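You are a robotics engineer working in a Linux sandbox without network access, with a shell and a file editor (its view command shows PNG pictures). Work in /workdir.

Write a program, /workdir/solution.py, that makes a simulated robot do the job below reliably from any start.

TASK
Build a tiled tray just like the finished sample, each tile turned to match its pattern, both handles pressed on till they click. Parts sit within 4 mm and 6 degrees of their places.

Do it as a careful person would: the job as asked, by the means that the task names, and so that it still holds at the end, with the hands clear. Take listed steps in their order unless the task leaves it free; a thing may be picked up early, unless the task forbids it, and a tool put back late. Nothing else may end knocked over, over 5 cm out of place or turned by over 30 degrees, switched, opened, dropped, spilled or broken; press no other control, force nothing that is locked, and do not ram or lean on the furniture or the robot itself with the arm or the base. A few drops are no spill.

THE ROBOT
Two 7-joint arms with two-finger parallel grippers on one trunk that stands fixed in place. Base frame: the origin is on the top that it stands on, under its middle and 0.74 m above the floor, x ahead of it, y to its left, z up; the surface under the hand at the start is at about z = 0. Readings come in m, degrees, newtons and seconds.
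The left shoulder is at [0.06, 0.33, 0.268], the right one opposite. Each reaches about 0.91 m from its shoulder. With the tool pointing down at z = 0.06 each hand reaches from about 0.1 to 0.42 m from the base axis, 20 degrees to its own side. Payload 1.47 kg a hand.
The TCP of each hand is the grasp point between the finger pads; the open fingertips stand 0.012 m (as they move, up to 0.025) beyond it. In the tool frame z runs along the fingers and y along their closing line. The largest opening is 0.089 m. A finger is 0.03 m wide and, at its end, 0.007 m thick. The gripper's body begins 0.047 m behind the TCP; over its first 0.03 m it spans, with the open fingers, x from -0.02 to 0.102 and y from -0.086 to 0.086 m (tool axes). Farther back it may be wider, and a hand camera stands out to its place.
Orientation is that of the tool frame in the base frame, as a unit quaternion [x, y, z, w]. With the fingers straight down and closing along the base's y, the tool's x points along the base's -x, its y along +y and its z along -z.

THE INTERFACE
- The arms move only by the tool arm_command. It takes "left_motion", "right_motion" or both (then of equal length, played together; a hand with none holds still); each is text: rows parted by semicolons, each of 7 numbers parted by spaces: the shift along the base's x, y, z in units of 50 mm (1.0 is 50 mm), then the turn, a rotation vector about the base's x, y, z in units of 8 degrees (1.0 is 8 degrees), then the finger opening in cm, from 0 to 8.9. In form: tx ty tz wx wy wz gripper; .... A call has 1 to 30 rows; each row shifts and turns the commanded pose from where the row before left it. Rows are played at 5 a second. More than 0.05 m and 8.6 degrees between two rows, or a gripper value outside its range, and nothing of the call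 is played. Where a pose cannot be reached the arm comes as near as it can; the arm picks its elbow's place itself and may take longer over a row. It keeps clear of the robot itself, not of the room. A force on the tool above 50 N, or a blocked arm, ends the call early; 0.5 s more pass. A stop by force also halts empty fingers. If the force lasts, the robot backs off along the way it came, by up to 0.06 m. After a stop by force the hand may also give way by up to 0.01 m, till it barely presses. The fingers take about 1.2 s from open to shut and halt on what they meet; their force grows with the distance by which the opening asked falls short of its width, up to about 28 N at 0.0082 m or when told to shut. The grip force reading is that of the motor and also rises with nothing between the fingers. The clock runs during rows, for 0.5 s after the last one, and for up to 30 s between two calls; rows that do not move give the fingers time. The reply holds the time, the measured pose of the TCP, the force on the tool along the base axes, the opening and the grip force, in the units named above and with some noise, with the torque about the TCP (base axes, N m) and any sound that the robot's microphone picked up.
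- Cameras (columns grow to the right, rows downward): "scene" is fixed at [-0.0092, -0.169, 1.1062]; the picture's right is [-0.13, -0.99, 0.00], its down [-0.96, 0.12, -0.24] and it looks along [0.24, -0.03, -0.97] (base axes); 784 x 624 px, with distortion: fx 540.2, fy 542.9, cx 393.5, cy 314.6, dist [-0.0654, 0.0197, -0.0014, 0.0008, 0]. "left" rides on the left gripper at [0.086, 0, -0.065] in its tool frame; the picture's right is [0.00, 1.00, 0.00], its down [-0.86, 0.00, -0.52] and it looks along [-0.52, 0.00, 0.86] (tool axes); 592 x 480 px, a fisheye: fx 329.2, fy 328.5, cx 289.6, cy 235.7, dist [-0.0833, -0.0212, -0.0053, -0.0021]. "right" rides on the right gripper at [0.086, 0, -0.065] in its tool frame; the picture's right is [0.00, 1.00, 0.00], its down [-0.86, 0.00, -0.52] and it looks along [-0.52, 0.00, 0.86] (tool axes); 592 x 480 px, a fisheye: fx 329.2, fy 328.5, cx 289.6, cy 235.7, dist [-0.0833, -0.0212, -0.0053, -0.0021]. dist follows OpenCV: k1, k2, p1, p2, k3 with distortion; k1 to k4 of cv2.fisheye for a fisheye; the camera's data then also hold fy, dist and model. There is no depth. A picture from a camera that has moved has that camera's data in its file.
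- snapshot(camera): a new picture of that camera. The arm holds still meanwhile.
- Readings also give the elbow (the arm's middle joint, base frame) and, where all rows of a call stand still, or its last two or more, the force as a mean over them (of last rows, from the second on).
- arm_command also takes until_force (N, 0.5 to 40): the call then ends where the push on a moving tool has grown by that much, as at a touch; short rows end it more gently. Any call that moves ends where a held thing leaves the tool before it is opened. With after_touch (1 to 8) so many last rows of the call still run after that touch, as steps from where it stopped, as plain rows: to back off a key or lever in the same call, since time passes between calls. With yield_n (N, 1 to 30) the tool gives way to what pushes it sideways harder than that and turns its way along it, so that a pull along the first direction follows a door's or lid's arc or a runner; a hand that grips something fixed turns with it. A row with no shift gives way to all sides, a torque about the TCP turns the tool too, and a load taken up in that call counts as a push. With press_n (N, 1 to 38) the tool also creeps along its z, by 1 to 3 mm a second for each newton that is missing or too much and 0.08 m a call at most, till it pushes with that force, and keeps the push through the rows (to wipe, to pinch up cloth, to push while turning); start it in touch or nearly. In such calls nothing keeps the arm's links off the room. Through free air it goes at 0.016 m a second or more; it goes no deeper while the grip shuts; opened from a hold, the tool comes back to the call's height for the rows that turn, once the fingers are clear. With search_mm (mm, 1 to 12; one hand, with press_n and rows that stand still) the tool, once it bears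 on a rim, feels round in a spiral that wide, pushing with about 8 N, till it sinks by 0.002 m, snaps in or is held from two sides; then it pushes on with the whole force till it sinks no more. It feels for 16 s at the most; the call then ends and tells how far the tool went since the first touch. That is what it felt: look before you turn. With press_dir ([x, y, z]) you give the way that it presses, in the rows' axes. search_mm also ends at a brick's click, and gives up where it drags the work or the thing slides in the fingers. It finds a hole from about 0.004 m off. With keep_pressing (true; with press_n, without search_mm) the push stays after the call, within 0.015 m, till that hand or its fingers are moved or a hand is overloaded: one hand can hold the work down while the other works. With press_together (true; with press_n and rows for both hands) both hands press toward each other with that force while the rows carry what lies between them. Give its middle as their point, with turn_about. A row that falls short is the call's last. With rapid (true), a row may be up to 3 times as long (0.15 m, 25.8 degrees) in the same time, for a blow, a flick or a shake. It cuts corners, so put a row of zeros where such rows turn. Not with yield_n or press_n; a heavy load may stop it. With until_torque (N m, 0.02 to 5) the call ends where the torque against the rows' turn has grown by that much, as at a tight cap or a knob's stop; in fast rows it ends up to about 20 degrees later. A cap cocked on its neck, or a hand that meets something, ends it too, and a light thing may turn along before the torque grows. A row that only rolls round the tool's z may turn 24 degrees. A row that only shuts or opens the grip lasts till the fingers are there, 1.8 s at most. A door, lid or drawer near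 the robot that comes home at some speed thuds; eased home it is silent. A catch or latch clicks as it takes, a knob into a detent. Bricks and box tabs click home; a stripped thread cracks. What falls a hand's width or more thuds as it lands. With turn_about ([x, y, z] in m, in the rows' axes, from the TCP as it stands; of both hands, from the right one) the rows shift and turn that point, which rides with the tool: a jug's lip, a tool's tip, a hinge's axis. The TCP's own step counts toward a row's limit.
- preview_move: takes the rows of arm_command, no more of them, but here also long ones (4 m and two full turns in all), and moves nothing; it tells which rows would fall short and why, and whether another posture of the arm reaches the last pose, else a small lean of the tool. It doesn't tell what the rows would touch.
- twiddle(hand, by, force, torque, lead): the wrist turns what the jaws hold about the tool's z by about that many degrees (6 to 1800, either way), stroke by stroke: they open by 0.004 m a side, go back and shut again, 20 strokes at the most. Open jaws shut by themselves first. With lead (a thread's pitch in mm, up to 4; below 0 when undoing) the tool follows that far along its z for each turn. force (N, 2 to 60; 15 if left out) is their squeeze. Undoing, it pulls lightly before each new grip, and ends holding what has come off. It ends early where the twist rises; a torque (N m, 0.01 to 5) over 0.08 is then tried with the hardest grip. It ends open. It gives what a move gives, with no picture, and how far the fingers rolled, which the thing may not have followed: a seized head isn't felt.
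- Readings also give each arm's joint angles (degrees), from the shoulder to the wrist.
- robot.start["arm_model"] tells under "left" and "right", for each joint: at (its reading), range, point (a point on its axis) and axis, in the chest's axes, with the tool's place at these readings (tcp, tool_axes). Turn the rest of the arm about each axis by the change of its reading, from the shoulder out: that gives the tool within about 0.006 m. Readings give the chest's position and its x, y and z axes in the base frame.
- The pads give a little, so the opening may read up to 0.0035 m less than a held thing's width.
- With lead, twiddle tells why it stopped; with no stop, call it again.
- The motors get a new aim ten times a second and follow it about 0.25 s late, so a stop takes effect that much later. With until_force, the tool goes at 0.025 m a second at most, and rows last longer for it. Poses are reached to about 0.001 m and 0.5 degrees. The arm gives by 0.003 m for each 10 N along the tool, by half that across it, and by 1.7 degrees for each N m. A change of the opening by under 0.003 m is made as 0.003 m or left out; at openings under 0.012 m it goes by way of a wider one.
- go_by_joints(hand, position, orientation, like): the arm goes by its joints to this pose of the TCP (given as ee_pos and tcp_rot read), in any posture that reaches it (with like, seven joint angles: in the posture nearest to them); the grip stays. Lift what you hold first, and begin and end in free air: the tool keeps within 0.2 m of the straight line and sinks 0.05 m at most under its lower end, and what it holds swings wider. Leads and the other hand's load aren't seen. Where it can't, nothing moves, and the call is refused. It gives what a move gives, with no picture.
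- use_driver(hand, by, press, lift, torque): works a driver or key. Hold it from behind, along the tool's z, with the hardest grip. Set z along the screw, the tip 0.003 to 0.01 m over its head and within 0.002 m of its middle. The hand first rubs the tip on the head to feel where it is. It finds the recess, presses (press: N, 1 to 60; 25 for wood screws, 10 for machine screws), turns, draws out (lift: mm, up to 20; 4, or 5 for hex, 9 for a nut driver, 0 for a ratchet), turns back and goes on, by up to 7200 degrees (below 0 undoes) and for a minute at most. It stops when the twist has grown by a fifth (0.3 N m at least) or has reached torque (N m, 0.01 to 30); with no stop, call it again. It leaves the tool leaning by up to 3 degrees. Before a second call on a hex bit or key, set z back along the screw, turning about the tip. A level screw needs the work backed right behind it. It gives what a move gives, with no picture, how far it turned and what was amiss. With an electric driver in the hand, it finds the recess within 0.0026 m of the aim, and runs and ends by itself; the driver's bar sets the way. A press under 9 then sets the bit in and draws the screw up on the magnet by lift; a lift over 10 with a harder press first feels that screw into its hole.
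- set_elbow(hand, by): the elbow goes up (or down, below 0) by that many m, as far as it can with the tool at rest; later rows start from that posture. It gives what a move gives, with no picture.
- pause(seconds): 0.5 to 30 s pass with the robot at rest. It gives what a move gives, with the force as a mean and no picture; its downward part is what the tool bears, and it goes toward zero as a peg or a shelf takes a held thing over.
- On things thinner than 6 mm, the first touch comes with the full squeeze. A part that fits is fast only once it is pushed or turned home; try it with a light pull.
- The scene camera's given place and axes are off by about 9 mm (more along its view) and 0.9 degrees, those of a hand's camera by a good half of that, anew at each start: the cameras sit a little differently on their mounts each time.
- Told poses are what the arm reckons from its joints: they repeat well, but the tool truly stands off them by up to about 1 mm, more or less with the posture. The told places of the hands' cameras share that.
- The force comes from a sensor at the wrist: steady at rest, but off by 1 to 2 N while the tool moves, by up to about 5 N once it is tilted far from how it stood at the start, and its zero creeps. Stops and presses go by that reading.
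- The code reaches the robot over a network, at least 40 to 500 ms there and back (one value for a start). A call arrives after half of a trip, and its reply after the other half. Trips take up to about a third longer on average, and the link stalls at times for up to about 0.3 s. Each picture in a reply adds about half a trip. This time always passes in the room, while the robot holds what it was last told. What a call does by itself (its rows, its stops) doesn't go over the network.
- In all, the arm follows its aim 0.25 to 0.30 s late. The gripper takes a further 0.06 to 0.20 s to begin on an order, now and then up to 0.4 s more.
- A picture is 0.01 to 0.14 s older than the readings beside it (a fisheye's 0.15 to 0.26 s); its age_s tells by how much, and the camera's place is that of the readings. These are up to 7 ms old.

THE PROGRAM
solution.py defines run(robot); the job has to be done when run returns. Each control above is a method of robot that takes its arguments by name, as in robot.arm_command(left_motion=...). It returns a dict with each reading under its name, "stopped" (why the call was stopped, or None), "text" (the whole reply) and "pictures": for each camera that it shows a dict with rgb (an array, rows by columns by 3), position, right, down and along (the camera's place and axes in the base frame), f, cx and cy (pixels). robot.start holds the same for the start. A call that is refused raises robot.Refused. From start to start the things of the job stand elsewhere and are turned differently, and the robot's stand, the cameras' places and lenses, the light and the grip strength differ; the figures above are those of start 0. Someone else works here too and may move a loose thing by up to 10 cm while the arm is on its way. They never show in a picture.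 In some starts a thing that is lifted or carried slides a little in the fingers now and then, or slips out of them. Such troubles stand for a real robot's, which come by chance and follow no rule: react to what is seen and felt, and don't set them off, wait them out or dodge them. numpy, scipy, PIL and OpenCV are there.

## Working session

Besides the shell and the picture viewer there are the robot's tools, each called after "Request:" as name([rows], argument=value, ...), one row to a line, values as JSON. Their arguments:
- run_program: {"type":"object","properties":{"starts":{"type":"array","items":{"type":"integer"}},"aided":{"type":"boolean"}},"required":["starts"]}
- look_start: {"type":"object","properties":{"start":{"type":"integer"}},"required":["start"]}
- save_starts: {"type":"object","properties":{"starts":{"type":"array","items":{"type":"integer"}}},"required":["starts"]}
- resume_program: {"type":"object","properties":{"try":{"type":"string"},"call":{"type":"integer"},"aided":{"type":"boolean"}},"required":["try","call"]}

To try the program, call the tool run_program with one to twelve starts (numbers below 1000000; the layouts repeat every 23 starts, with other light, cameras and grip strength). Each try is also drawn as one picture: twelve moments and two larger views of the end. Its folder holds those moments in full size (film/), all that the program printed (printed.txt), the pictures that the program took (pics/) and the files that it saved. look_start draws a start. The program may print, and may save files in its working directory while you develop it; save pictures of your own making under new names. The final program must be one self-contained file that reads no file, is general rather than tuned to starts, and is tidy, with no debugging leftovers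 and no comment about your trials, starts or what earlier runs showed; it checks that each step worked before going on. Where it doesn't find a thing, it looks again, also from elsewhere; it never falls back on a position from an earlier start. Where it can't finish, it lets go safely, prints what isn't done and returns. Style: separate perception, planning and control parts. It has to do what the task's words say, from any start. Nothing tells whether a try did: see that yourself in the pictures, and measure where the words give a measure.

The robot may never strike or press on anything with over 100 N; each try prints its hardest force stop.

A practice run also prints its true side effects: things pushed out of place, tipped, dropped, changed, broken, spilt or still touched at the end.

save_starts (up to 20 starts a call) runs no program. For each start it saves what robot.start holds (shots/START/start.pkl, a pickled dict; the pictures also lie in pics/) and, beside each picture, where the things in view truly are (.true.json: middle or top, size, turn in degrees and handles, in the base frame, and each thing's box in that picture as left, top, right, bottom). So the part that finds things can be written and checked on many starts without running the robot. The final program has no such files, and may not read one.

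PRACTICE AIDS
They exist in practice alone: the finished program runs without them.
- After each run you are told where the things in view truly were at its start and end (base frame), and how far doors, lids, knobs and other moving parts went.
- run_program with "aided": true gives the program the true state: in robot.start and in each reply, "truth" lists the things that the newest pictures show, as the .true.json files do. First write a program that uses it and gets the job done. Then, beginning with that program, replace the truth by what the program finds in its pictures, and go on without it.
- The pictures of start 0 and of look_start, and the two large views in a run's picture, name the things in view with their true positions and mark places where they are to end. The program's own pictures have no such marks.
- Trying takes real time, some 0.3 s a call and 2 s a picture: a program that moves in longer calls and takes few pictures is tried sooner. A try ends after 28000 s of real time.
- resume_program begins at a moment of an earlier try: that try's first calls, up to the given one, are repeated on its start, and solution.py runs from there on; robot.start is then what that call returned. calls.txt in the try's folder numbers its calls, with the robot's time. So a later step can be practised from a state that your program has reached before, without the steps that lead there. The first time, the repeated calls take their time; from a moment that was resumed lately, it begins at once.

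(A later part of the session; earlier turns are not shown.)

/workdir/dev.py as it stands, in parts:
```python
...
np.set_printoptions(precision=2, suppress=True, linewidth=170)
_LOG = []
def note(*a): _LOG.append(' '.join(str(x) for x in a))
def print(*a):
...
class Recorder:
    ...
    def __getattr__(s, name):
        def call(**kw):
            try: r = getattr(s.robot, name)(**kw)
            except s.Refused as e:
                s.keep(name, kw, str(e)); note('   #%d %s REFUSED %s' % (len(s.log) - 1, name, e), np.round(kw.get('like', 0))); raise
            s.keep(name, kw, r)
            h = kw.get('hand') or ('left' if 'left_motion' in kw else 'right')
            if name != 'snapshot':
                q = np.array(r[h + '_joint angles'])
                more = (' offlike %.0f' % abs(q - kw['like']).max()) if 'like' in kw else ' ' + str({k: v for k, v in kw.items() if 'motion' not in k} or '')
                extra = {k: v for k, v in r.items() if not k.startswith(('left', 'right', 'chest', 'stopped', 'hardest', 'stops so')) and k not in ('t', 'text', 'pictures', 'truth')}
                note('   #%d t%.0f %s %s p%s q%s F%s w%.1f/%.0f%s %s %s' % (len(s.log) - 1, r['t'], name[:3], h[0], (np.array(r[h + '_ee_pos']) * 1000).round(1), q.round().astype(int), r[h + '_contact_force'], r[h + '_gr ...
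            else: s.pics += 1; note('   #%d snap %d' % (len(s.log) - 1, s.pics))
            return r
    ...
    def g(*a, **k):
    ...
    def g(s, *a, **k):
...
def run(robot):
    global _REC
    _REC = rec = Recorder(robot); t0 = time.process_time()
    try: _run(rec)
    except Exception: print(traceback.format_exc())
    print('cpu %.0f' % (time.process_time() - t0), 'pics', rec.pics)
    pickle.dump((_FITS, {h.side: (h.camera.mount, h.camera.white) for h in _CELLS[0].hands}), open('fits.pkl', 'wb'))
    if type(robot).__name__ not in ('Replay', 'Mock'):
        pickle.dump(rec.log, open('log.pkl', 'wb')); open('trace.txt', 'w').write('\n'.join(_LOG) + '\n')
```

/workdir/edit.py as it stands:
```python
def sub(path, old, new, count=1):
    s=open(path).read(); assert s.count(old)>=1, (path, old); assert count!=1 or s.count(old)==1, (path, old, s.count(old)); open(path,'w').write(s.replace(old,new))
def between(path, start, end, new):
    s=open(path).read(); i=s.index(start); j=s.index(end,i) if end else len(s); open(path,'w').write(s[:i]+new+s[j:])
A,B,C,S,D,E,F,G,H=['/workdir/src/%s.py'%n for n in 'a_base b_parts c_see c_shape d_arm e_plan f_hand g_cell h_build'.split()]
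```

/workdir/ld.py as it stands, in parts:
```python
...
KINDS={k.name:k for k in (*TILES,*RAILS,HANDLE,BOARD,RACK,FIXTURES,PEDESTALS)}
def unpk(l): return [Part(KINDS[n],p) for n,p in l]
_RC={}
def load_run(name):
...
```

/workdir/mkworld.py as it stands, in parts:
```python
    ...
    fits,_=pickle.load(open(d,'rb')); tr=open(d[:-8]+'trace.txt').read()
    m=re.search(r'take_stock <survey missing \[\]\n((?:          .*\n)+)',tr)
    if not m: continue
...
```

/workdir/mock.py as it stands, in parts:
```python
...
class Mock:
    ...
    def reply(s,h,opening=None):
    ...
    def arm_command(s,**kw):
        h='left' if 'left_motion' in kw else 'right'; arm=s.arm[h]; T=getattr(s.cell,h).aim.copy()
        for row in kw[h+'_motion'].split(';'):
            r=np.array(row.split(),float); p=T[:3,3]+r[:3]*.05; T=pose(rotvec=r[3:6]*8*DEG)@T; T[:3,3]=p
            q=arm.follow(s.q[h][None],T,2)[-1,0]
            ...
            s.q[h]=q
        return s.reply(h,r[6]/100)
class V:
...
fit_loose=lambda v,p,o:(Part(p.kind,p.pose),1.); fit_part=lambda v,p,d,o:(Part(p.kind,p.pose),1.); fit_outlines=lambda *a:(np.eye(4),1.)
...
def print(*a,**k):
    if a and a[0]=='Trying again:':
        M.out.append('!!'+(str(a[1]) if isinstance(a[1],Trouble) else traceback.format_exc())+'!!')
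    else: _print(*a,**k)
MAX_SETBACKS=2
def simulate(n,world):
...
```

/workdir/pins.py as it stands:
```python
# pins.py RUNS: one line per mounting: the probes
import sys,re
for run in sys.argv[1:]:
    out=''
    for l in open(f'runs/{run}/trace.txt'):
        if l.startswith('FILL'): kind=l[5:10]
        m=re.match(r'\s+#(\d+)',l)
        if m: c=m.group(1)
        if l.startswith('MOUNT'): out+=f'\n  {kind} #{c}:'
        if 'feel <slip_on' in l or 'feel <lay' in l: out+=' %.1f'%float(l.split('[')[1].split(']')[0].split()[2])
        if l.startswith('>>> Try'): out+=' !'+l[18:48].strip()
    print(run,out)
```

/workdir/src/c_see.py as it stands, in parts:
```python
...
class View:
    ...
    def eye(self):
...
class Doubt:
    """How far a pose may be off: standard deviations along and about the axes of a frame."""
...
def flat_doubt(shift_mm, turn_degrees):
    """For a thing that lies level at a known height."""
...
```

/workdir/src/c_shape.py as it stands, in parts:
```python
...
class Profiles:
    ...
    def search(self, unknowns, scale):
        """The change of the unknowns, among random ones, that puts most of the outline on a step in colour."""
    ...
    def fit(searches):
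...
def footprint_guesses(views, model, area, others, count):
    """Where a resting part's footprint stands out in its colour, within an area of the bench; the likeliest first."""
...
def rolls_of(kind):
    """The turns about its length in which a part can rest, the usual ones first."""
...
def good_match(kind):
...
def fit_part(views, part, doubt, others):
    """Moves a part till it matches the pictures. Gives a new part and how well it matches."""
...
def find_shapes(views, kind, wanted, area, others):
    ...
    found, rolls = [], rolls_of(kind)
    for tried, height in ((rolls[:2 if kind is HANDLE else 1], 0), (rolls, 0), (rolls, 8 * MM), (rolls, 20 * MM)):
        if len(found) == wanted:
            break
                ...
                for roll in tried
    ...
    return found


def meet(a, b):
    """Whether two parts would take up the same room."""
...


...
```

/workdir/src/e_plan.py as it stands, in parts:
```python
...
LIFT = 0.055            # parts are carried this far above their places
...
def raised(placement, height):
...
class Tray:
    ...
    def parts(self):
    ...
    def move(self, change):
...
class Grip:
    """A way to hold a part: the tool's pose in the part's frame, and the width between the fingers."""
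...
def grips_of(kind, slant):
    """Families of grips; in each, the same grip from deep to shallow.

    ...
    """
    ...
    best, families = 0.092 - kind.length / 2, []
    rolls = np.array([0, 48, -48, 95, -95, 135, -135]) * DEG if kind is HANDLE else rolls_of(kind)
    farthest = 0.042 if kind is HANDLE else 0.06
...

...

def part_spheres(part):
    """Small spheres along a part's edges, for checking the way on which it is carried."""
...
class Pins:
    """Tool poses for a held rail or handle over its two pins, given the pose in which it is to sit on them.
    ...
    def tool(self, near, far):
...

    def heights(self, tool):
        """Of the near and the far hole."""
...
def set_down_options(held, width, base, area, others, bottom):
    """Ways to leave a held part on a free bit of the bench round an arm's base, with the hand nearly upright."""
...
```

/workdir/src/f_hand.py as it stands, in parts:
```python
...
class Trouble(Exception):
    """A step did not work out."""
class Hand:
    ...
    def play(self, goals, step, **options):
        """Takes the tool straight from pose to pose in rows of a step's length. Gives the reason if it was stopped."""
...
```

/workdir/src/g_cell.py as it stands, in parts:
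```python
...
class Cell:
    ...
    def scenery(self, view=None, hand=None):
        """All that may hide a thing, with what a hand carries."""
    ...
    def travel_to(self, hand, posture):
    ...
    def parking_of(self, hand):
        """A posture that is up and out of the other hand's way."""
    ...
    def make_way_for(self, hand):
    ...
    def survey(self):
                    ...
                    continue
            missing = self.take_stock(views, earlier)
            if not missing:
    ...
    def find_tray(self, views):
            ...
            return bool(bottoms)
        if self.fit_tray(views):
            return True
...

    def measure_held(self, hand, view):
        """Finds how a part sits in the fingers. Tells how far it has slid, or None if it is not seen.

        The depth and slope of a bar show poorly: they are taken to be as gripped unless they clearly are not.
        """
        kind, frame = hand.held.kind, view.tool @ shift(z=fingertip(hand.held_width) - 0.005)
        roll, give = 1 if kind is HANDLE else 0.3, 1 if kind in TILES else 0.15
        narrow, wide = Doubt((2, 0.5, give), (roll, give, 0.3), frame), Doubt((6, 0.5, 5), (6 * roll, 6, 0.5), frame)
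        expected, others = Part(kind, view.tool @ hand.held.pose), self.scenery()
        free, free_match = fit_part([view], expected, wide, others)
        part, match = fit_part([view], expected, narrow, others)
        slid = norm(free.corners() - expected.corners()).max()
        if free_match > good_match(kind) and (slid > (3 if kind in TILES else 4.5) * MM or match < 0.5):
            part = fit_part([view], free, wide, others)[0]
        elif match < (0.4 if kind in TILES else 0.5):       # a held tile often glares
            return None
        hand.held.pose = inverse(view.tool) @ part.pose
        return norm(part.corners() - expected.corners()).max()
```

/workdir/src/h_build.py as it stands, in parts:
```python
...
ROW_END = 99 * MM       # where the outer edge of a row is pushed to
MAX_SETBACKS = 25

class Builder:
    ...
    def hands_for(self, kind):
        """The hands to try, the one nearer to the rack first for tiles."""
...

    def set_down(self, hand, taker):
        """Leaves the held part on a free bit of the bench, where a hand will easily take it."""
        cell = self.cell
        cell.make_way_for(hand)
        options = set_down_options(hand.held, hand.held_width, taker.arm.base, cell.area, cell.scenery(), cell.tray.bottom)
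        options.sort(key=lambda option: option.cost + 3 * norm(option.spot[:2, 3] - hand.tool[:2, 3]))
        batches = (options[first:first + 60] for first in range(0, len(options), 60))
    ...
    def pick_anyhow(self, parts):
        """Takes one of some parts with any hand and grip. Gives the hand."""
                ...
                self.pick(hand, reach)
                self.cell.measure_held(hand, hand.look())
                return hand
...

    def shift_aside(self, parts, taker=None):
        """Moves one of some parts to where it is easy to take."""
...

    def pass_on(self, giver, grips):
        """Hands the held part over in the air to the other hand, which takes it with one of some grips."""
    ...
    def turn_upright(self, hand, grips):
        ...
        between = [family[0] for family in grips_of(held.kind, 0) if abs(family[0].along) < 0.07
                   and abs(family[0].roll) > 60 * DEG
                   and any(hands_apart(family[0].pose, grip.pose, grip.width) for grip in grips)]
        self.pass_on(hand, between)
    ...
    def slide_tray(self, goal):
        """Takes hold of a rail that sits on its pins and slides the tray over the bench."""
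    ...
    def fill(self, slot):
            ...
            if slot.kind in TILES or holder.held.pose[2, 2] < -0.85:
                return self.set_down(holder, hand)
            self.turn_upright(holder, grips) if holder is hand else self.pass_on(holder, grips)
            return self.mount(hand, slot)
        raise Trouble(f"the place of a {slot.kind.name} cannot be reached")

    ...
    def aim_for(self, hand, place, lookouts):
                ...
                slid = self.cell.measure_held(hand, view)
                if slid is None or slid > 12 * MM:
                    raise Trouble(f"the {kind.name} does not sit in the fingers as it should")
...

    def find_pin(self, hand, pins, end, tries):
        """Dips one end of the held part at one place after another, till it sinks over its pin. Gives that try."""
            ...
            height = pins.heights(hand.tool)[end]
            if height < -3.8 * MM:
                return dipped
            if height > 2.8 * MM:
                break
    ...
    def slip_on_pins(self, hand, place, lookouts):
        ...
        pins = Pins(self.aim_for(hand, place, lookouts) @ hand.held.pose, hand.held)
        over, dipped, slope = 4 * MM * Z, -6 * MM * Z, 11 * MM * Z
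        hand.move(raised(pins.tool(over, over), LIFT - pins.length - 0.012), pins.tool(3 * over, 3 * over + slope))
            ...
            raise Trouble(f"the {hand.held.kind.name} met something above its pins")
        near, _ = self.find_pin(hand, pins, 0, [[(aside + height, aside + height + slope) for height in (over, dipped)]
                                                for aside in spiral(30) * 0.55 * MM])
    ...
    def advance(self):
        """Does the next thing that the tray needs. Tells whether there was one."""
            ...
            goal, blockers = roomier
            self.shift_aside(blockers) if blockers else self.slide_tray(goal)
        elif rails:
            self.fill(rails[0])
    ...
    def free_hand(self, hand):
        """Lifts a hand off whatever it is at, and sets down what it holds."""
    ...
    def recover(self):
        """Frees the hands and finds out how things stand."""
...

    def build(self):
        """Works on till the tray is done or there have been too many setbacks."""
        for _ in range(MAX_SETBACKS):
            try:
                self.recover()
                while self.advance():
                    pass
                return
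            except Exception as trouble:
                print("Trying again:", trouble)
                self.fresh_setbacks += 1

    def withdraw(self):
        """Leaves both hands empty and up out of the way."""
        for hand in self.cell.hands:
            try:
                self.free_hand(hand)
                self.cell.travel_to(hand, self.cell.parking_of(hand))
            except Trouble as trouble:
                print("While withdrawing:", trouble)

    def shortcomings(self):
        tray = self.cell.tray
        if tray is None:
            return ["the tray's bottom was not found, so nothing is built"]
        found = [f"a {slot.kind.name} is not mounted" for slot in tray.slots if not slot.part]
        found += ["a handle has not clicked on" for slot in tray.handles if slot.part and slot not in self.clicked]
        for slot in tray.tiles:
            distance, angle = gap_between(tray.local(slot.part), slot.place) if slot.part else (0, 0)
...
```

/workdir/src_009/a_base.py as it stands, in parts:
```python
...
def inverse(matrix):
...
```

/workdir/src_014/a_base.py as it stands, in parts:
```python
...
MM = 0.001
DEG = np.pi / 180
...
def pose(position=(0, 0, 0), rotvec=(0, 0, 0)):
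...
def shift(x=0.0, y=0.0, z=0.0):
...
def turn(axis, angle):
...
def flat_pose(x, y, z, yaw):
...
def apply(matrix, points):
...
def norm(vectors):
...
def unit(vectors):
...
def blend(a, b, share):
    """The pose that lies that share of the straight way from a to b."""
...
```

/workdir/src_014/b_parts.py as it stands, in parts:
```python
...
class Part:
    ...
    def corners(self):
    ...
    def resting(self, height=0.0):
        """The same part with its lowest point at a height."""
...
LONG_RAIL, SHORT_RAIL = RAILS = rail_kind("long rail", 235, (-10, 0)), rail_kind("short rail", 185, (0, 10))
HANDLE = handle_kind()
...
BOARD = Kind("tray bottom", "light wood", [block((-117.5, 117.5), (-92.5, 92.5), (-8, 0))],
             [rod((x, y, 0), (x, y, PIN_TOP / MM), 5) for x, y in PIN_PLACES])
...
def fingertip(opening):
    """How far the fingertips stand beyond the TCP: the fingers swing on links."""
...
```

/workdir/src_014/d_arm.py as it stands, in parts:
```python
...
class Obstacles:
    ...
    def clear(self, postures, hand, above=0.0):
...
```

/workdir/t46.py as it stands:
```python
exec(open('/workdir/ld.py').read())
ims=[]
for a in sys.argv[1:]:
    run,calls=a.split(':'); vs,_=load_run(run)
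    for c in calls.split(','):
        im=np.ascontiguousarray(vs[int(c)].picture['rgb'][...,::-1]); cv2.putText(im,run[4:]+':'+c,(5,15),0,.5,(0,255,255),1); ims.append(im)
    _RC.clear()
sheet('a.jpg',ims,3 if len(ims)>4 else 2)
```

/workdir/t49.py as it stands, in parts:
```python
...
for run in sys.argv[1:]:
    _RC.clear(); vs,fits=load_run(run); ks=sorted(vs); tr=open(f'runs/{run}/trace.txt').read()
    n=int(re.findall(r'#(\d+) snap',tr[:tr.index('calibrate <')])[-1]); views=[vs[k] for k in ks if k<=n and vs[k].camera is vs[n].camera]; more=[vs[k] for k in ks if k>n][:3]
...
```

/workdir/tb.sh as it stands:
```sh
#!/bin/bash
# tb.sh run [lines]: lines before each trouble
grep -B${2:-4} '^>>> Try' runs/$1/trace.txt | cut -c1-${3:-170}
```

```bash
cd /workdir && cat > t51.py <<'EOF'
exec(open('/workdir/ld.py').read())
for run in sys.argv[1:]:
    _RC.clear(); vs,fits=load_run(run); tr=open(f'runs/{run}/trace.txt').read(); out=[]
    for n,c,f in fits:
        if n!='measure_held' or 'tile' in f['held'][0][0]: continue
        held=unpk(f['held'])[0]; view=vs[f['views'][0]]; others=unpk(f['scenery']); kind=held.kind
        frame=view.tool@shift(z=fingertip(f['width'])-.005); exp=Part(kind,view.tool@held.pose)
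        p,m=fit_part([view],exp,Doubt((3,.5,.15),(.3,4,.3),frame),others)
        q,m2=fit_part([view],exp,Doubt((6,.5,5),(2,6,.5),frame),others)
        e=np.array([np.sign(held.pose[0,0])*(kind.length/2-.008),0,0])
        d=[(apply(inverse(view.tool)@x.pose,e)-apply(held.pose,e))*1e3 for x in (p,q)]
        nxt=tr[tr.index('#%d snap'%c):][:1500]; h=re.search(r'TOUCH \n.*\n\s+heights <find_pin \[(.*?)\]',nxt.split('PICK')[0])
        out.append('%s%d %.2f x%.1f z%.1f|%.1f%s'%(kind.name[0],c,m,d[0][0],d[0][2],d[1][2],' T%.1f'%float(h.group(1).split()[0]) if h else ''))
    print(run[2:],'; '.join(out),flush=True)
EOF
(python t51.py 015_start14 015_start7 015_start15 015_start17 010_start1 010_start11 > o1.txt 2>&1 &) ; python t51.py 010_start12 010_start2 010_start3 010_start4 010_start5 > o2.txt 2>&1; sleep 10; cat o1.txt o2.txt; python t46.py 015_start17:141,166,168,187 2>&1 | tail -1; grep -n 'snap' runs/015_start17/trace.txt | sed -n '38,62p' | awk '{printf "%s ",$2}'
```

```text
5_start14 l42 1.00 x-0.7 z-2.1|-2.7; l62 1.00 x-0.2 z-3.7|-3.7; l100 1.00 x0.1 z-3.4|-3.0; s123 1.00 x0.3 z-2.3|-4.0; s174 0.86 x-0.3 z-1.0|-1.5; h192 0.95 x-0.2 z-1.0|-2.4; h234 0.93 x0.0 z-0.7|-2.1; h276 0.87 x-0.5 z-0.6|-2.1; h318 0.94 x-0.4 z-0.4|-1.8
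5_start7 l67 1.00 x-0.1 z-0.5|-0.3; l99 0.89 x-0.1 z0.2|0.8 T-1.4; l162 0.88 x-1.4 z0.1|0.7 T-0.8; l225 0.74 x-0.6 z-1.4|-0.9 T-1.4; l294 0.96 x-0.1 z0.1|0.6 T-0.3
5_start15 l43 1.00 x0.4 z0.3|0.5; l84 1.00 x-0.3 z1.2|1.3; s105 1.00 x-0.0 z0.6|0.5 T-6.3; s129 1.00 x-0.0 z0.2|0.1; h150 1.00 x-2.0 z-2.6|-1.6 T-1.4; h195 0.92 x0.5 z1.6|0.5; h236 1.00 x0.1 z1.9|1.0; h276 0.86 x0.2 z2.2|1.1; h317 0.88 x-0.2 z1.6|-0.4; h358 0.96 x-1.1 z-2.2|-1.3
5_start17 l42 1.00 x-0.5 z-0.7|-0.9 T-1.9; l77 1.00 x-0.3 z-0.4|-0.3; s123 1.00 x0.1 z-0.1|-0.2; s219 1.00 x0.3 z-0.5|-0.3; s232 1.00 x-0.0 z-0.3|-0.1; s259 1.00 x0.4 z-1.0|-0.7 T-1.3; h283 1.00 x-0.2 z2.2|0.8
0_start1 l41 1.00 x-0.0 z-1.2|-1.1; l48 1.00 x-0.0 z-1.0|-1.0; l75 1.00 x-0.7 z-0.5|-0.5; l82 1.00 x-0.0 z-1.3|-1.3; l89 1.00 x-0.0 z-1.2|-1.3; l96 1.00 x-0.0 z-0.6|-0.7; l103 1.00 x-0.0 z-0.7|-1.2; s119 1.00 x0.5 z-1.9|-1.5; s135 0.00 x-0.0 z0.0|0.0; s171 1.00 x-0.3 z-1.7|-1.3; s178 1.00 x0.1 z-1.4|-1.1; s185 1.00 x0.1 z-1.0|-0.7; s193 1.00 x0.1 z0.8|1.1; s200 1.00 x-0.1 z0.6|0.9; s207 1.00 x-0.0 z0.5|0.8; s214 1.00 x-0.0 z0.4|0.8; s221 1.00 x-0.0 z0.4|0.7; s229 1.00 x0.0 z-1.2|-0.8; s236 1.00 x0.1 z-1.2|-0.8; s243 1.00 x0.1 z-0.9|-0.6; s250 1.00 x0.1 z-1.0|-0.7; s293 1.00 x0.2 z-1.5|-1.3; s300 1.00 x0.1 z-1.3|-1.0; s307 1.00 x0.1 z-1.1|-0.9; s314 1.00 x0.1 z-0.8|-0.6; s321 1.00 x0.1 z-0.7|-0.6; s328 1.00 x0.1 z-0.6|-0.5; s335 1.00 x0.1 z-0.6|-0.4; s342 1.00 x0.0 z-0.5|-0.4; s349 1.00 x0.0 z-0.5|-0.4; s356 1.00 x0.0 z-0.5|-0.5; s363 1.00 x0.0 z-0.4|-0.4; s370 1.00 x0.0 z-0.4|-0.4; s413 1.00 x-0.2 z-1.4|-1.1; s420 1.00 x0.1 z-1.3|-1.0; s427 1.00 x0.1 z-1.1|-1.0; s434 1.00 x0.1 z-0.8|-0.7; s441 1.00 x0.1 z-0.8|-0.5; s448 1.00 x0.1 z-0.6|-0.4; s455 1.00 x0.0 z-0.4|-0.2; s462 1.00 x0.0 z-0.2|-0.1; s469 1.00 x0.0 z-0.3|-0.0; s476 1.00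 x0.0 z-0.3|-0.1; s483 1.00 x0.0 z-0.3|-0.3
0_start11 l39 1.00 x-0.9 z1.0|1.7; l66 1.00 x0.3 z1.5|1.3; s82 1.00 x-0.5 z1.2|1.0; s90 1.00 x-0.2 z3.3|3.2; s97 1.00 x-0.2 z2.8|2.8; s113 0.99 x-0.4 z2.1|1.8; s120 0.98 x-0.1 z1.6|1.3; s127 0.98 x-0.1 z1.2|0.9; s134 0.99 x-0.1 z0.7|0.5; s141 1.00 x-0.0 z0.5|0.2; s148 0.98 x-0.0 z0.4|0.2; s155 0.98 x-0.0 z0.3|0.1; s162 0.99 x-0.0 z0.2|0.0; s169 0.99 x-0.0 z0.2|0.0; s176 0.99 x-0.0 z0.1|-0.1; s183 0.99 x-0.0 z0.1|-0.0; s190 0.99 x-0.0 z0.1|-0.0; s233 1.00 x0.1 z0.8|0.7; h249 0.61 x0.6 z0.6|0.7; h285 0.72 x-0.1 z0.4|0.9; h321 0.51 x-0.1 z-0.2|1.2; h357 0.95 x-0.3 z-1.0|0.9
0_start12 l40 1.00 x-0.5 z0.5|0.3; l67 1.00 x-1.0 z0.4|0.5; s84 1.00 x-0.4 z3.4|2.6; s100 1.00 x-0.5 z-0.2|-0.1; s107 1.00 x0.0 z0.1|0.1; s114 1.00 x-0.0 z-0.1|-0.0; s121 1.00 x-0.0 z-0.1|-0.1; s128 1.00 x0.0 z-0.0|0.0; s135 1.00 x0.0 z-0.0|-0.0; s142 1.00 x-0.0 z-0.0|0.0; s149 1.00 x0.0 z0.0|0.0; s156 1.00 x0.0 z0.1|0.1; s163 1.00 x0.0 z-0.1|-0.0; s170 1.00 x-0.0 z-0.1|-0.1; s177 1.00 x0.0 z-0.0|-0.0; s246 0.99 x-1.0 z-0.5|-0.5; s265 1.00 x-0.0 z1.0|0.8; s272 1.00 x0.0 z0.7|0.6; s279 1.00 x0.0 z0.6|0.4; s286 1.00 x0.0 z0.4|0.3; s293 1.00 x0.0 z0.3|0.2; s300 1.00 x0.0 z0.2|0.1; s307 1.00 x0.0 z0.1|0.1; s314 1.00 x0.0 z0.2|0.1; s321 1.00 x0.0 z0.1|0.1; s328 1.00 x0.0 z0.0|0.1; s335 1.00 x0.0 z0.2|0.1; s342 1.00 x0.0 z0.1|0.1; s385 1.00 x-0.4 z3.2|2.5; s392 1.00 x0.1 z2.7|2.0; s399 1.00 x0.1 z2.2|1.5; s406 1.00 x0.1 z1.7|1.1; s413 1.00 x0.1 z1.4|0.9; s420 1.00 x0.0 z1.0|0.5; s427 1.00 x0.0 z0.8|0.3; s434 1.00 x0.0 z0.6|0.2; s441 1.00 x0.0 z0.5|0.2; s448 1.00 x0.0 z0.5|0.0; s455 1.00 x0.0 z0.4|0.1; s462 1.00 x0.0 z0.3|0.0
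0_start2 l66 1.00 x1.3 z0.6|0.8; l93 1.00 x0.1 z1.1|1.3; l100 1.00 x0.2 z0.9|1.1; l107 1.00 x0.2 z0.8|1.0; l114 1.00 x0.1 z0.7|0.7; l121 1.00 x0.1 z0.5|0.7; l128 1.00 x0.1 z0.5|0.6; l135 1.00 x0.1 z0.6|0.8; l142 1.00 x0.1 z0.6|0.6; l149 1.00 x0.1 z0.5|0.6; l156 1.00 x0.1 z0.6|0.6; l163 1.00 x0.1 z0.5|0.5; l170 1.00 x0.1 z0.4|0.5; l215 1.00 x-0.0 z0.8|0.8; s256 1.00 x-0.0 z0.5|0.5; s271 1.00 x-0.2 z0.3|0.6
0_start3 l40 1.00 x-0.1 z0.4|0.5; l47 1.00 x0.0 z0.2|0.2; l74 1.00 x0.2 z0.0|0.2; l81 1.00 x0.0 z0.1|0.3; s97 1.00 x-0.1 z0.2|0.0; s113 1.00 x-0.0 z0.1|-0.3; s120 1.00 x0.3 z-1.6|-1.1; s127 1.00 x1.0 z-1.3|-1.0; s134 1.00 x1.0 z-1.2|-1.1; s141 1.00 x0.9 z-1.2|-1.0; s148 1.00 x0.9 z-1.1|-1.0; s155 1.00 x0.9 z-1.0|-0.6; s162 1.00 x1.0 z-1.5|-1.0; s169 1.00 x1.2 z-1.4|-0.6; s176 1.00 x1.1 z-1.4|-0.7; s183 1.00 x1.0 z-1.4|-0.5; s190 1.00 x1.0 z-1.3|-0.5; s232 1.00 x0.1 z-0.5|-0.5; s239 1.00 x0.0 z-0.3|-0.3; s246 1.00 x-0.0 z-0.2|-0.2; s253 1.00 x-0.0 z-0.1|-0.1; s260 1.00 x-0.0 z-0.0|-0.0; s267 1.00 x-0.0 z-0.0|-0.0; s274 1.00 x-0.0 z0.0|0.0; s281 1.00 x-0.0 z-0.0|-0.0; s288 1.00 x0.0 z-0.0|0.0; s295 1.00 x-0.0 z0.0|0.0; s302 1.00 x0.0 z-0.0|-0.0; s309 1.00 x-0.0 z-0.0|-0.0; s351 1.00 x-0.2 z-0.2|-0.2; s358 1.00 x0.0 z-0.1|-0.1; s365 1.00 x0.0 z-0.1|-0.1; s372 1.00 x0.0 z-0.1|-0.1; s379 1.00 x0.0 z-0.0|-0.0; s386 1.00 x0.0 z-0.0|-0.0; s393 1.00 x-0.0 z-0.0|-0.0; s400 1.00 x-0.1 z1.2|1.1; s407 1.00 x-0.3 z4.1|3.4; s414 1.00 x-0.1 z3.8|3.0; s421 1.00 x-0.1 z3.6|2.8; s428 1.00 x-0.1 z3.1|2.4; s471 0.99 x0.0 z0.4|0.3; s478 0.99 x0.0 z0.2|0.2
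0_start4 l39 1.00 x-0.0 z0.4|0.2; l66 1.00 x-0.3 z0.8|0.6; s83 1.00 x-0.1 z-0.6|-0.4; s99 1.00 x0.1 z-0.7|-0.6; h116 1.00 x-0.9 z-2.4|-2.2; h123 1.00 x-0.7 z-2.1|-2.0; h155 1.00 x0.0 z6.1|5.4; h192 1.00 x-0.3 z-0.5|0.0; h228 1.00 x0.3 z-0.5|0.2; h264 1.00 x-0.6 z-0.6|-0.4; h301 1.00 x-0.6 z5.1|4.6
0_start5 l41 1.00 x0.0 z0.3|0.5; l95 1.00 x0.4 z0.3|0.2; l102 1.00 x-0.0 z0.2|0.3; l109 1.00 x0.1 z0.1|0.1; l116 1.00 x0.0 z0.2|0.1; l123 1.00 x-0.1 z-0.1|-0.1; l130 1.00 x-0.0 z-0.1|-0.1; s166 0.99 x-0.1 z-0.8|-0.7; s173 0.98 x0.1 z-0.6|-0.4; s180 0.97 x0.1 z-0.6|-0.4; s187 0.98 x0.0 z-0.4|-0.3; s194 0.98 x0.0 z-0.3|-0.2; s201 0.98 x0.0 z-0.3|-0.2; s209 0.97 x0.0 z-0.7|-0.5; s216 0.98 x0.0 z-0.4|-0.3; s223 0.98 x0.0 z-0.4|-0.2; s230 0.98 x0.0 z-0.3|-0.2; s237 0.98 x0.0 z-0.2|-0.1; s244 0.98 x0.0 z-0.1|0.0; s289 1.00 x-0.3 z-0.1|-0.1; s296 1.00 x0.0 z-0.2|-0.2; s303 1.00 x-0.0 z0.0|0.1; s310 1.00 x-0.0 z0.0|0.1; s318 1.00 x-0.1 z1.3|1.4; s325 1.00 x-0.1 z1.1|1.1; s332 1.00 x-0.1 z0.9|1.0; s339 1.00 x-0.1 z0.9|1.0; s346 1.00 x-0.1 z0.6|0.8; s353 1.00 x-0.1 z0.5|0.6; s360 1.00 x-0.0 z-0.1|0.3; s367 1.00 x0.0 z-0.1|0.1; s406 1.00 x-0.2 z-0.1|-0.0; s414 0.98 x0.0 z-0.4|-0.3; s432 0.97 x0.2 z-1.3|-0.8; h447 0.82 x0.0 z-0.3|-0.0; h483 0.92 x0.2 z-0.9|-0.7
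KeyError: 141
#135 #138 #140 #149 #151 #153 #155 #157 #159 #161 #163 #166 #168 #171 #173 #175 #177 #179 #181 #183 #185 #188 #197 #199 #201 
```

```bash
cd /workdir && python t46.py 015_start17:140,166,168,188 && grep 'loose short' runs/015_start17/trace.txt; grep -A1 '#140 snap\|#188 snap' runs/015_start17/trace.txt
```

```text
          loose short rail [ 264.41 -551.5     9.94] y160.92 t0.0
          loose short rail [ 148.08 -632.26   10.42] y176.03 t0.0
          loose short rail [ 147.42 -631.88   11.13] y176.03 t0.0
          loose short rail [ 389.56 -399.33    9.39] y6.25 t0.0
          loose short rail [ 389.68 -399.32    9.02] y6.48 t0.0
          loose short rail [ 389.92 -398.88    8.54] y-173.83 t90.0
          loose short rail [ 387.14 -384.88    7.99] y-177.78 t90.0
   #140 snap 40
       fit_loose <pick m0.71 short rail [ 390.05 -398.6     7.2 ] y6.19 t7.5 moved [ 0.49  0.73 -2.2 ]
--
   #188 snap 59
       fit_loose <pick m0.98 short rail [ 390.19 -398.43    7.83] y-173.90 t90.0 moved [ 0.27  0.45 -0.72]
```

View /workdir/view/a.jpg

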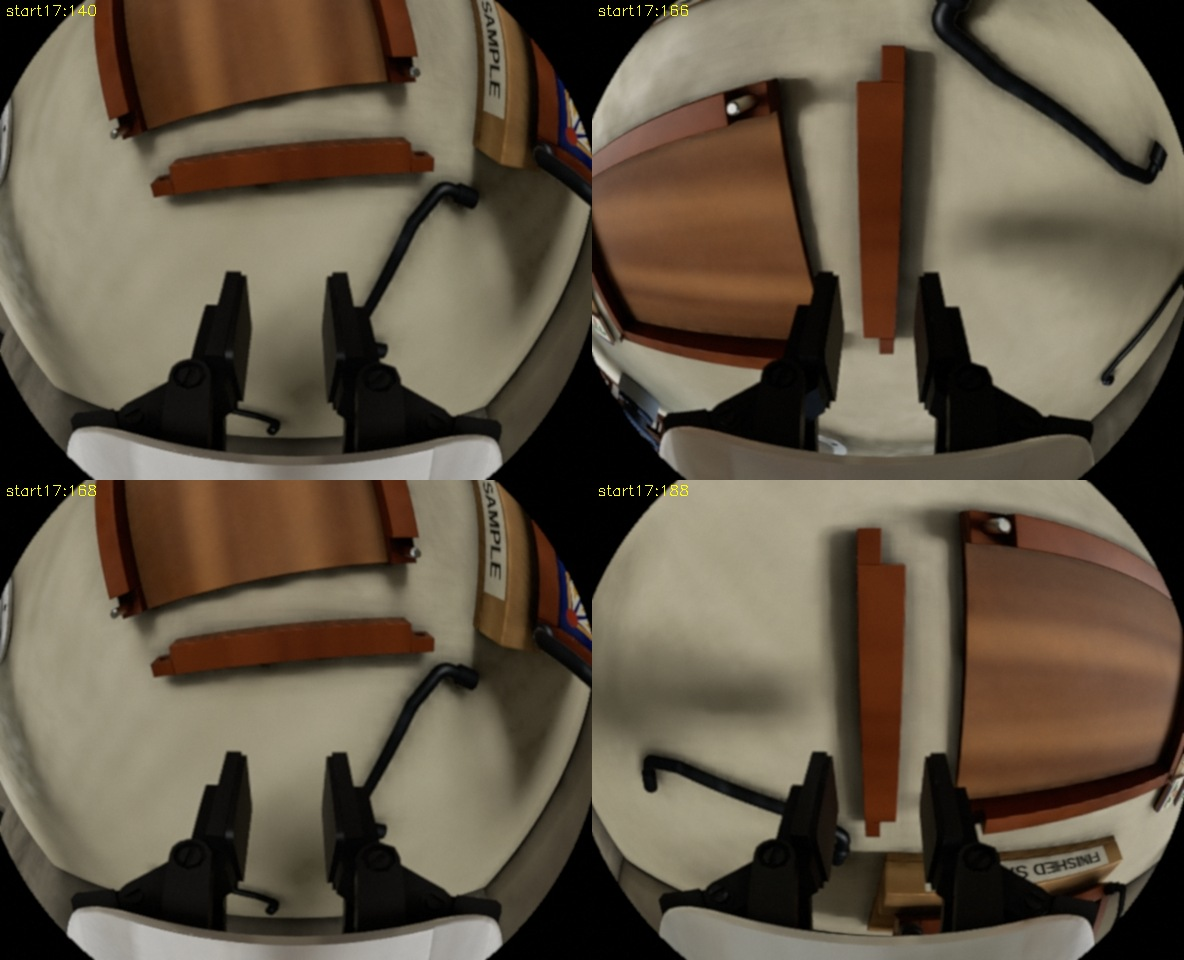

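```bash
cd /workdir && cat > t52.py <<'EOF'
exec(open('/workdir/ld.py').read())
for run in sys.argv[1:]:
    _RC.clear(); vs,fits=load_run(run); tr=open(f'runs/{run}/trace.txt').read()
    for i,(n,c,f) in enumerate(fits):
        if n!='take_stock': continue
        later=[g for m,_,g in fits[i+1:] if m=='measure_held' or (m=='fit_tray' and len(g['views'])==1) or m=='take_stock']
        blk=tr[tr.index('take_stock <',tr.index('#%d snap'%c)):]; blk=blk[:re.search(r'\n[A-Z ]{1,3}[A-Z#>]',blk).start()]
        views=[vs[k] for k in f['views']]; others=unpk(later[0]['scenery']) if later else []
        for m in re.finditer(r'loose (\w+ rail) \[(.*?)\] y(\S+) t(\S+)',blk):
            kind=KINDS[m.group(1)]; p=np.array(m.group(2).split(),float)/1e3; oth=[o for o in others if norm(o.pose[:2,3]-p[:2])>.01]
            ms=[fit_part(views,Part(kind,flat_pose(*p,float(m.group(3))*DEG)@turn(X,r)).resting(),flat_doubt(3,1.5),oth)[1] for r in rolls_of(kind)]
            print(run[2:],c,kind.name[0],'t'+m.group(4),np.array(ms),end='; ')
        print(flush=True)
EOF
(python t52.py 015_start14 010_start2 > o1.txt 2>&1 &) ; python t52.py 015_start17 > o2.txt 2>&1; sleep 20; cat o1.txt o2.txt; awk '/PASS_ON/{n++} n>=1&&n<=2' runs/015_start17/trace.txt | head -34 | cut -c1-150
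```

```text
5_start14 33 l t0.1 [0.99 0.65 0.64 0.79]; 5_start14 33 l t0.0 [0.98 0.75 0.68 0.76]; 5_start14 33 s t0.0 [1.   0.7  0.48 0.45]; 5_start14 33 s t0.0 [0.98 0.53 0.57 0.64]; 
5_start14 161 s t0.0 [0.99 0.53 0.65 0.62]; 



0_start2 31 l t0.0 [0.95 0.7  0.74 0.68]; 0_start2 31 l t0.0 [0.92 0.58 0.69 0.68]; 0_start2 31 s t0.0 [1.   0.58 0.59 0.66]; 0_start2 31 s t0.0 [0.95 0.62 0.55 0.62]; 
0_start2 57 l t0.0 [0.95 0.61 0.76 0.68]; 0_start2 57 l t0.0 [0.94 0.74 0.71 0.63]; 0_start2 57 s t0.0 [0.97 0.58 0.55 0.55]; 0_start2 57 s t0.0 [0.9  0.63 0.58 0.56]; 
0_start2 205 l t0.0 [1.   0.7  0.79 0.55]; 0_start2 205 s t0.0 [0.99 0.61 0.63 0.6 ]; 0_start2 205 s t0.0 [0.96 0.58 0.65 0.6 ]; 
0_start2 247 s t0.0 [0.97 0.66 0.56 0.6 ]; 0_start2 247 s t180.0 [0.67 0.64 0.78 0.97]; 
0_start2 299 s t180.0 [0.56 0.56 0.69 0.98]; 
5_start17 33 l t0.0 [1.   0.65 0.68 0.78]; 5_start17 33 l t0.0 [1.   0.63 0.74 0.76]; 5_start17 33 s t0.0 [1.   0.65 0.65 0.75]; 5_start17 33 s t0.0 [1.   0.45 0.54 0.71]; 
5_start17 114 s t0.0 [1.   0.55 0.66 0.62]; 5_start17 114 s t0.0 [0.77 1.   0.24 0.68]; 
5_start17 163 s t0.0 [0.76 1.   0.26 0.67]; 
5_start17 185 s t90.0 [0.73 0.22 0.99 0.65]; 
5_start17 211 s t90.0 [0.72 0.29 0.98 0.79]; 
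PASS_ON 
   #233 t518 go_ r p[ 385.9 -408.4  189.7] q[-54 -24  48 140  -2  65  29] F[-0.2, 0.5, -0.2] w20.1/25 offlike 2  
   #234 go_by_joints REFUSED it found no way there; nothing moved [-64.  12. 102. 149.  78.  24. -36.]
   #235 t521 go_ r p[ 412.  -168.    97.4] q[-62  -4  89 140  -2  45 -18] F[-0.2, 0.4, -0.5] w20.1/26 offlike 2  
   #236 go_by_joints REFUSED it found no way there; nothing moved [-64.  12. 102. 149.  78.  24. -36.]
   #237 t523 go_ r p[ 412.1 -168.3  137.8] q[-37 -11  63 137   5  52 -24] F[-0.2, 0.4, -0.2] w20.1/25 offlike 3  
   #238 t526 go_ r p[360.1 -13.8 113.5] q[-61  14 100 149  77  22 -35] F[-0.5, 0.1, -0.5] w20.1/25 offlike 2  
   #239 t528 arm l p[162.5 611.7 299.5] q[-69 -36  -1 137   0  79  90] F[-0.1, 0.1, 0.1] w36.0/0   
   #240 t532 go_ l p[420.5  71.5 172.3] q[-20  -8  40 142  68  52 -30] F[-0.8, 0.5, -1.5] w36.0/0 offlike 4  
   #241 t536 arm l p[421.   15.6 115.9] q[-14   8  45 139  74  34 -34] F[-0.8, 0.2, -1.3] w36.0/0 {'until_force': 6}  
       feel <pass_on [0.18 0.23 0.72] [ 0.05 -0.03 -0.1 ]
   #242 t538 arm l p[421.5  17.1 114.6] q[-14   8  45 139  74  34 -34] F[0.3, 2.9, -1.3] w16.0/26   
   #243 t540 arm r p[360.7 -14.5 114.3] q[-62  15 100 149  76  22 -35] F[-0.5, -0.2, -0.2] w39.9/0   
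   #244 t543 arm r p[359.9 -70.7 170.8] q[-102   29  130  157   43   26  -10] F[-0.4, 0.0, -0.6] w39.9/0   
   #245 t545 go_ r p[ 514.7 -308.   259.5] q[-92  -7  94 110   2  75  13] F[0.2, 0.5, 0.1] w39.9/0 offlike 3  
   #246 t548 go_ r p[ 162.6 -611.9  300.1] q[-69 -35  -1 136   0  79  91] F[-0.3, 0.5, 0.2] w39.9/0 offlike 1  
PASS_ON 
   #247 t551 go_ l p[420.7  23.1 170.6] q[-58  50  72 141  78  45 -68] F[-2.0, 0.7, -3.5] w16.0/26 offlike 1  
   #248 t552 go_ l p[421.1  22.3 129.8] q[-53  55  65 138  76  44 -72] F[-1.6, 0.7, -3.1] w16.0/26 offlike 1  
   #249 t554 arm r p[ 162.5 -611.8  300. ] q[-69 -36  -1 137   0  79  90] F[0.1, 0.2, -0.2] w36.0/0   
   #250 t558 go_ r p[ 360.3 -100.9  129.8] q[-39  24  35 150  81  78 -78] F[-0.8, 0.0, -0.2] w36.0/0 offlike 2  
   #251 t562 arm r p[360.7 -21.1 130. ] q[-30  27  42 148  95  71 -81] F[-0.3, -0.3, -0.3] w36.0/0 {'until_force': 6}  
       feel <pass_on [ 0.82  0.25 -0.09] [0.   0.08 0.2 ]
   #252 t564 arm r p[360.7 -21.2 129.9] q[-30  27  42 148  95  71 -81] F[-0.2, -0.1, -0.2] w16.0/25   
   #253 t566 arm l p[420.3  22.5 129.9] q[-53  55  65 138  76  44 -72] F[-2.2, 0.6, -3.1] w36.0/0   
   #254 t568 arm l p[420.4 102.6 130. ] q[-64  48  61 141  65  55 -66] F[-1.7, 0.2, -3.2] w36.0/0   
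   #255 t571 go_ l p[395.3 433.7 369.7] q[-67 -26  46 110   1  95 -28] F[-0.5, 0.4, 0.2] w36.0/0 offlike 1  
   #256 t575 go_ l p[162.3 611.7 299.4] q[-69 -36  -1 137   0  79  90] F[0.1, -0.4, 0.3] w36.0/0 offlike 1  
MOUNT 
   #257 t578 go_ r p[ 379.9 -384.6  214. ] q[-20 -28  10 145   5  63 -25] F[0.1, 0.6, -0.6] w16.0/25 offlike 1  
   #258 t580 go_ r p[ 380.5 -384.    93.8] q[-20 -14  11 157   5  38 -24] F[-0.4, 0.6, -0.1] w16.0/25 offlike 1  
   #259 snap 72
       fit_part <measure_held m1.00 moved [ 0.23 -0.02 -1.04] [-0.16 -0.23  0.15]
       fit_part <measure_held m1.00 moved [ 0.32  0.01 -0.08] [0.01 0.08 0.1 ]
```

```bash
cd /workdir && grep 'loose long' runs/015_start7/trace.txt | head -4; python - <<'EOF'
exec(open('edit.py').read())
# lies
between(S,'    for tried, height in ((rolls[:2','def meet(a, b):','''    for tried, height, surety in ((rolls[:2 if kind is HANDLE else 1], 0, 0.17), (rolls, 0, 0.05), (rolls, 8 * MM, 0.05), (rolls, 0.02, 0.05)):
        if len(found) == wanted:
            break
        fits = [fit_loose(views, guess, others + found) if height else fit_part(views, guess, flat_doubt(4, 2.5), others + found)
                for roll in tried
                for guess in footprint_guesses(views, Part(kind, turn(X, roll)).resting(height), area, others + found, 3 * wanted + 1)]
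        for part, match in sorted(fits, key=lambda fit: -fit[1]):
            if match > good_match(kind) + surety and len(found) < wanted and not any(meet(part, other) for other in others + found):
                found.append(part)
    return found


''')
# grips: the handle's bar is square to the fingers
between(E,'    rolls = np.array([0, 48,','def part_spheres(part):','''    rolls = np.array([0, 90, -90, 180] + [95, -95, 30, -30, 60, -60] * (kind is HANDLE)) * DEG
    for roll, yaw, pitch, aside in itertools.product(rolls, (0, np.pi), pitches, (0, -0.016, -0.032, -0.06, 0.016, 0.032, 0.06)):
        cost, upright = 40 * abs(aside), abs(np.sin(roll)) < 0.1
        if kind is not HANDLE:
            width, height = (kind.width, kind.height) if upright else (kind.height, kind.width)
            families.append([Grip(roll, yaw, pitch, best + aside, height / 2 - depth * MM, width, cost + (14 - depth) / 20)
                             for depth in (14, 8.5)])
        elif upright or abs(aside) < 0.04:
            families.append([Grip(roll, yaw, pitch, np.clip(best + aside, -0.05, 0.05), -depth * MM, 11 * MM, cost + (9 - depth) / 3)
                             for depth in (9, 6, 4.3, 3)])
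    return families


def squared(held):
    """A part in the tool frame as the shut fingers leave it: midway between them and square to them."""
    side = held.pose[:3, abs(held.pose[1, :3]).argmax()]
    placement = pose(rotvec=unit(np.cross(side * np.sign(side[1]), Y)) * np.arccos(min(abs(side[1]), 1))) @ held.pose
    placement[:3, 3] = held.pose[:3, 3] * (1, 0, 1)
    return Part(held.kind, placement)


''')
sub(H,'''                   and abs(family[0].roll) > 60 * DEG
''','''                   and round(abs(family[0].roll) / DEG) in (90, 180)
''')
# measuring what is held
between(G,'    def measure_held(self, hand, view):',None,'''    def measure_held(self, hand, view):
        """Finds how a part sits in the fingers. Tells how far it has slid, or None if it is not seen.

        Its depth shows poorly, so that is taken to be as gripped unless it clearly is not.
        """
        kind, frame = hand.held.kind, view.tool @ shift(z=fingertip(hand.held_width) - 0.005)
        usual = Doubt((2, 0.5, 1), (0.3, 1, 0.3), frame) if kind in TILES else Doubt((3, 0.5, 0.3), (0.5, 2, 0.3), frame)
        wide = Doubt((6, 0.5, 5), (2, 6, 0.5), frame)
        expected, others = Part(kind, view.tool @ hand.held.pose), self.scenery()
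        free, free_match = fit_part([view], expected, wide, others)
        part, match = fit_part([view], expected, usual, others)
        slid = norm(free.corners() - expected.corners()).max()
        if free_match > good_match(kind) and (slid > (3 if kind in TILES else 14) * MM or match < 0.5):
            part = fit_part([view], free, wide, others)[0]
        elif match < (0.4 if kind in TILES else 0.5):       # a held tile often glares
            return None
        hand.held.pose = inverse(view.tool) @ part.pose
        return norm(part.corners() - expected.corners()).max()
''')
sub(H,'slid > 12 * MM','slid > 14 * MM')
# pins: heights by touch
sub(E,'''    def heights(self, tool):''','''    def correct(self, near, far):
        """Takes it that the holes were level with the pins' tops when they seemed to be at these heights."""
        self.in_hole = pose(near * Z, Y * (far - near) / self.span) @ self.in_hole

    def heights(self, tool):''')
between(H,'''        over, dipped, slope = 4 * MM''','''        near, _ = self.find_pin''','''        over, dipped, slope = 3.5 * MM * Z, -5.5 * MM * Z, 10 * MM * Z
        self.touch_pins(hand, pins)
        hand.move(pins.tool(over, over + slope), step=4 * MM)
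''')
sub(H,'''    def find_pin(self, hand, pins, end, tries):''','''    def touch_pins(self, hand, pins):
        """Touches the tops of the pins beside the holes, since the camera cannot tell how high the part's ends hang."""
        def aim(near, far):
            return pins.tool(np.array([0, 5.5, near]) * MM, np.array([0, 5.5, far]) * MM)

        hand.move(raised(aim(0, 0), LIFT - pins.length - 0.008))
        for end, start, goal in ((0, (9, 26), (-8, 9)), (1, (5, 12), (5, -12))):
            hand.move(aim(*start), step=8 * MM)
            if not hand.play([aim(*goal)], 0.7 * MM, until_force=2):
                raise Trouble(f"the {hand.held.kind.name} finds no pin under it")
            pins.correct(*np.eye(2)[end] * pins.heights(hand.tool))
            hand.move(aim(*start), step=8 * MM)

    def find_pin(self, hand, pins, end, tries):''')
sub(H,'height < -3.8 * MM','height < -3 * MM'); sub(H,'height > 2.8 * MM','height > 2.5 * MM')
# set down clear of the tray's way; bounded number of steps
sub(H,'''    def set_down(self, hand, taker):
        """Leaves the held part on a free bit of the bench, where a hand will easily take it."""
        cell = self.cell
        cell.make_way_for(hand)
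        options = set_down_options(hand.held, hand.held_width, taker.arm.base, cell.area, cell.scenery(), cell.tray.bottom)
''','''    def set_down(self, hand, taker, reserved=()):
        """Leaves the held part on a free bit of the bench, where a hand will easily take it."""
        cell = self.cell
        cell.make_way_for(hand)
        options = set_down_options(hand.held, hand.held_width, taker.arm.base, cell.area, [*cell.scenery(), *reserved], cell.tray.bottom)
''')
between(H,'    def shift_aside(self','    def pass_on(','''    def shift_aside(self, parts, reserved=()):
        """Moves one of some parts out of the way."""
        self.set_down(self.pick_anyhow(parts), self.hands_for(parts[0].kind)[0], reserved)

''')
sub(H,'''            self.shift_aside(blockers) if blockers else self.slide_tray(goal)
''','''            way = [Part(BOARD, blend(tray.bottom.pose, goal, share)) for share in (0.25, 0.5, 0.75, 1)]
            self.shift_aside(blockers, way) if blockers else self.slide_tray(goal)
''')
sub(H,'''                return self.set_down(holder, hand)
''','''                self.set_down(holder, hand)
                self.fresh_setbacks += 0.5
                return
''')
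between(H,'    def build(self):','    def shortcomings(self):','''    def build(self):
        """Works on till the tray is done, or till there have been too many steps or setbacks."""
        unsure, setbacks = True, 0
        for _ in range(MAX_STEPS):
            try:
                if unsure:
                    self.recover()
                    unsure = False
                if not self.advance():
                    return
            except Exception as trouble:
                print("Setback:", trouble)
                unsure, setbacks, self.fresh_setbacks = True, setbacks + 1, self.fresh_setbacks + 1
                if setbacks == MAX_SETBACKS:
                    return

    def withdraw(self):
        """Leaves both hands empty and up out of the way."""
        for hand in self.cell.hands:
            for _ in range(3):
                try:
                    self.free_hand(hand)
                    self.cell.travel_to(hand, self.cell.parking_of(hand))
                    break
                except Trouble as trouble:
                    print("Setback:", trouble)

''')
sub(H,'MAX_SETBACKS = 25','MAX_STEPS, MAX_SETBACKS = 80, 25')
sub('dev.py','''        def call(**kw):
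''','''        def call(**kw):
            if len(s.log) > MAX_CALLS: raise KeyboardInterrupt
''')
sub('dev.py','_LOG = []','_LOG = []; MAX_CALLS = 1300')
sub('dev.py','    except Exception: print(traceback.format_exc())','    except BaseException: print(traceback.format_exc()[-600:])')
sub('mock.py',"a[0]=='Trying again:'","a[0]=='Setback:'")
sub('mock.py',"        return s.reply(h,r[6]/100)","        r=s.reply(h,r[6]/100)\n        if sys._getframe(2).f_code.co_name=='touch_pins': r['stopped']='touch'\n        return r")
sub('mock.py',"MAX_SETBACKS=2","MAX_SETBACKS=2; Pins.correct=lambda *a:None")
sub('tb.sh',"'^>>> Try'","'^>>> Setb'")
open('pins.py','w').write('''import sys,re
for run in sys.argv[1:]:
    out=''; kind=''
    for l in open(f'runs/{run}/trace.txt'):
        if l.startswith('FILL'): kind=l[5]+l.split()[2][0]
        m=re.match(r'\\s+#(\\d+)',l)
        if m: c=m.group(1)
        if l.startswith('MOUNT'): out+=f' |{kind}#{c}:'; e=0
        v=[float(x) for x in l.split('[')[1].split(']')[0].split()] if 'heights <' in l or 'feel <' in l else 0
        if 'heights <touch' in l: out+=' T%.1f'%v[e]; e=1-e
        if 'heights <find' in l: out+=' %.1f'%v[e]+'*'*(v[e]<-3); e+=v[e]<-3
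        if 'feel <slip_on' in l or 'feel <lay' in l: out+=' (%.1f)'%v[2]
        if l.startswith('>>> Setb'): out+=' !'+l[13:48].strip()
    print(run,out)
''')
EOF
python - <<'EOF'
exec(open('/workdir/ld.py').read())
held=Part(LONG_RAIL,inverse(grips_of(LONG_RAIL,0)[0][0].pose)); p=Pins(np.eye(4),held); T=p.tool(.002*Z,.012*Z); print(p.heights(T)*1e3); p.correct(.002,0); print(p.heights(T)*1e3); p.correct(0,.012); print(p.heights(T)*1e3)
EOF
```

```text
          loose long rail [ 319.61 -121.42    9.93] y175.58 t0.1
          loose long rail [ 273.32 -173.37    9.75] y0.90 t0.0
          loose long rail [ 291.16 -133.48   10.05] y176.99 t0.0
          loose long rail [ 273.19 -174.      9.96] y0.90 t0.0
[ 2. 12.]
[ 0. 12.]
[0. 0.]
```

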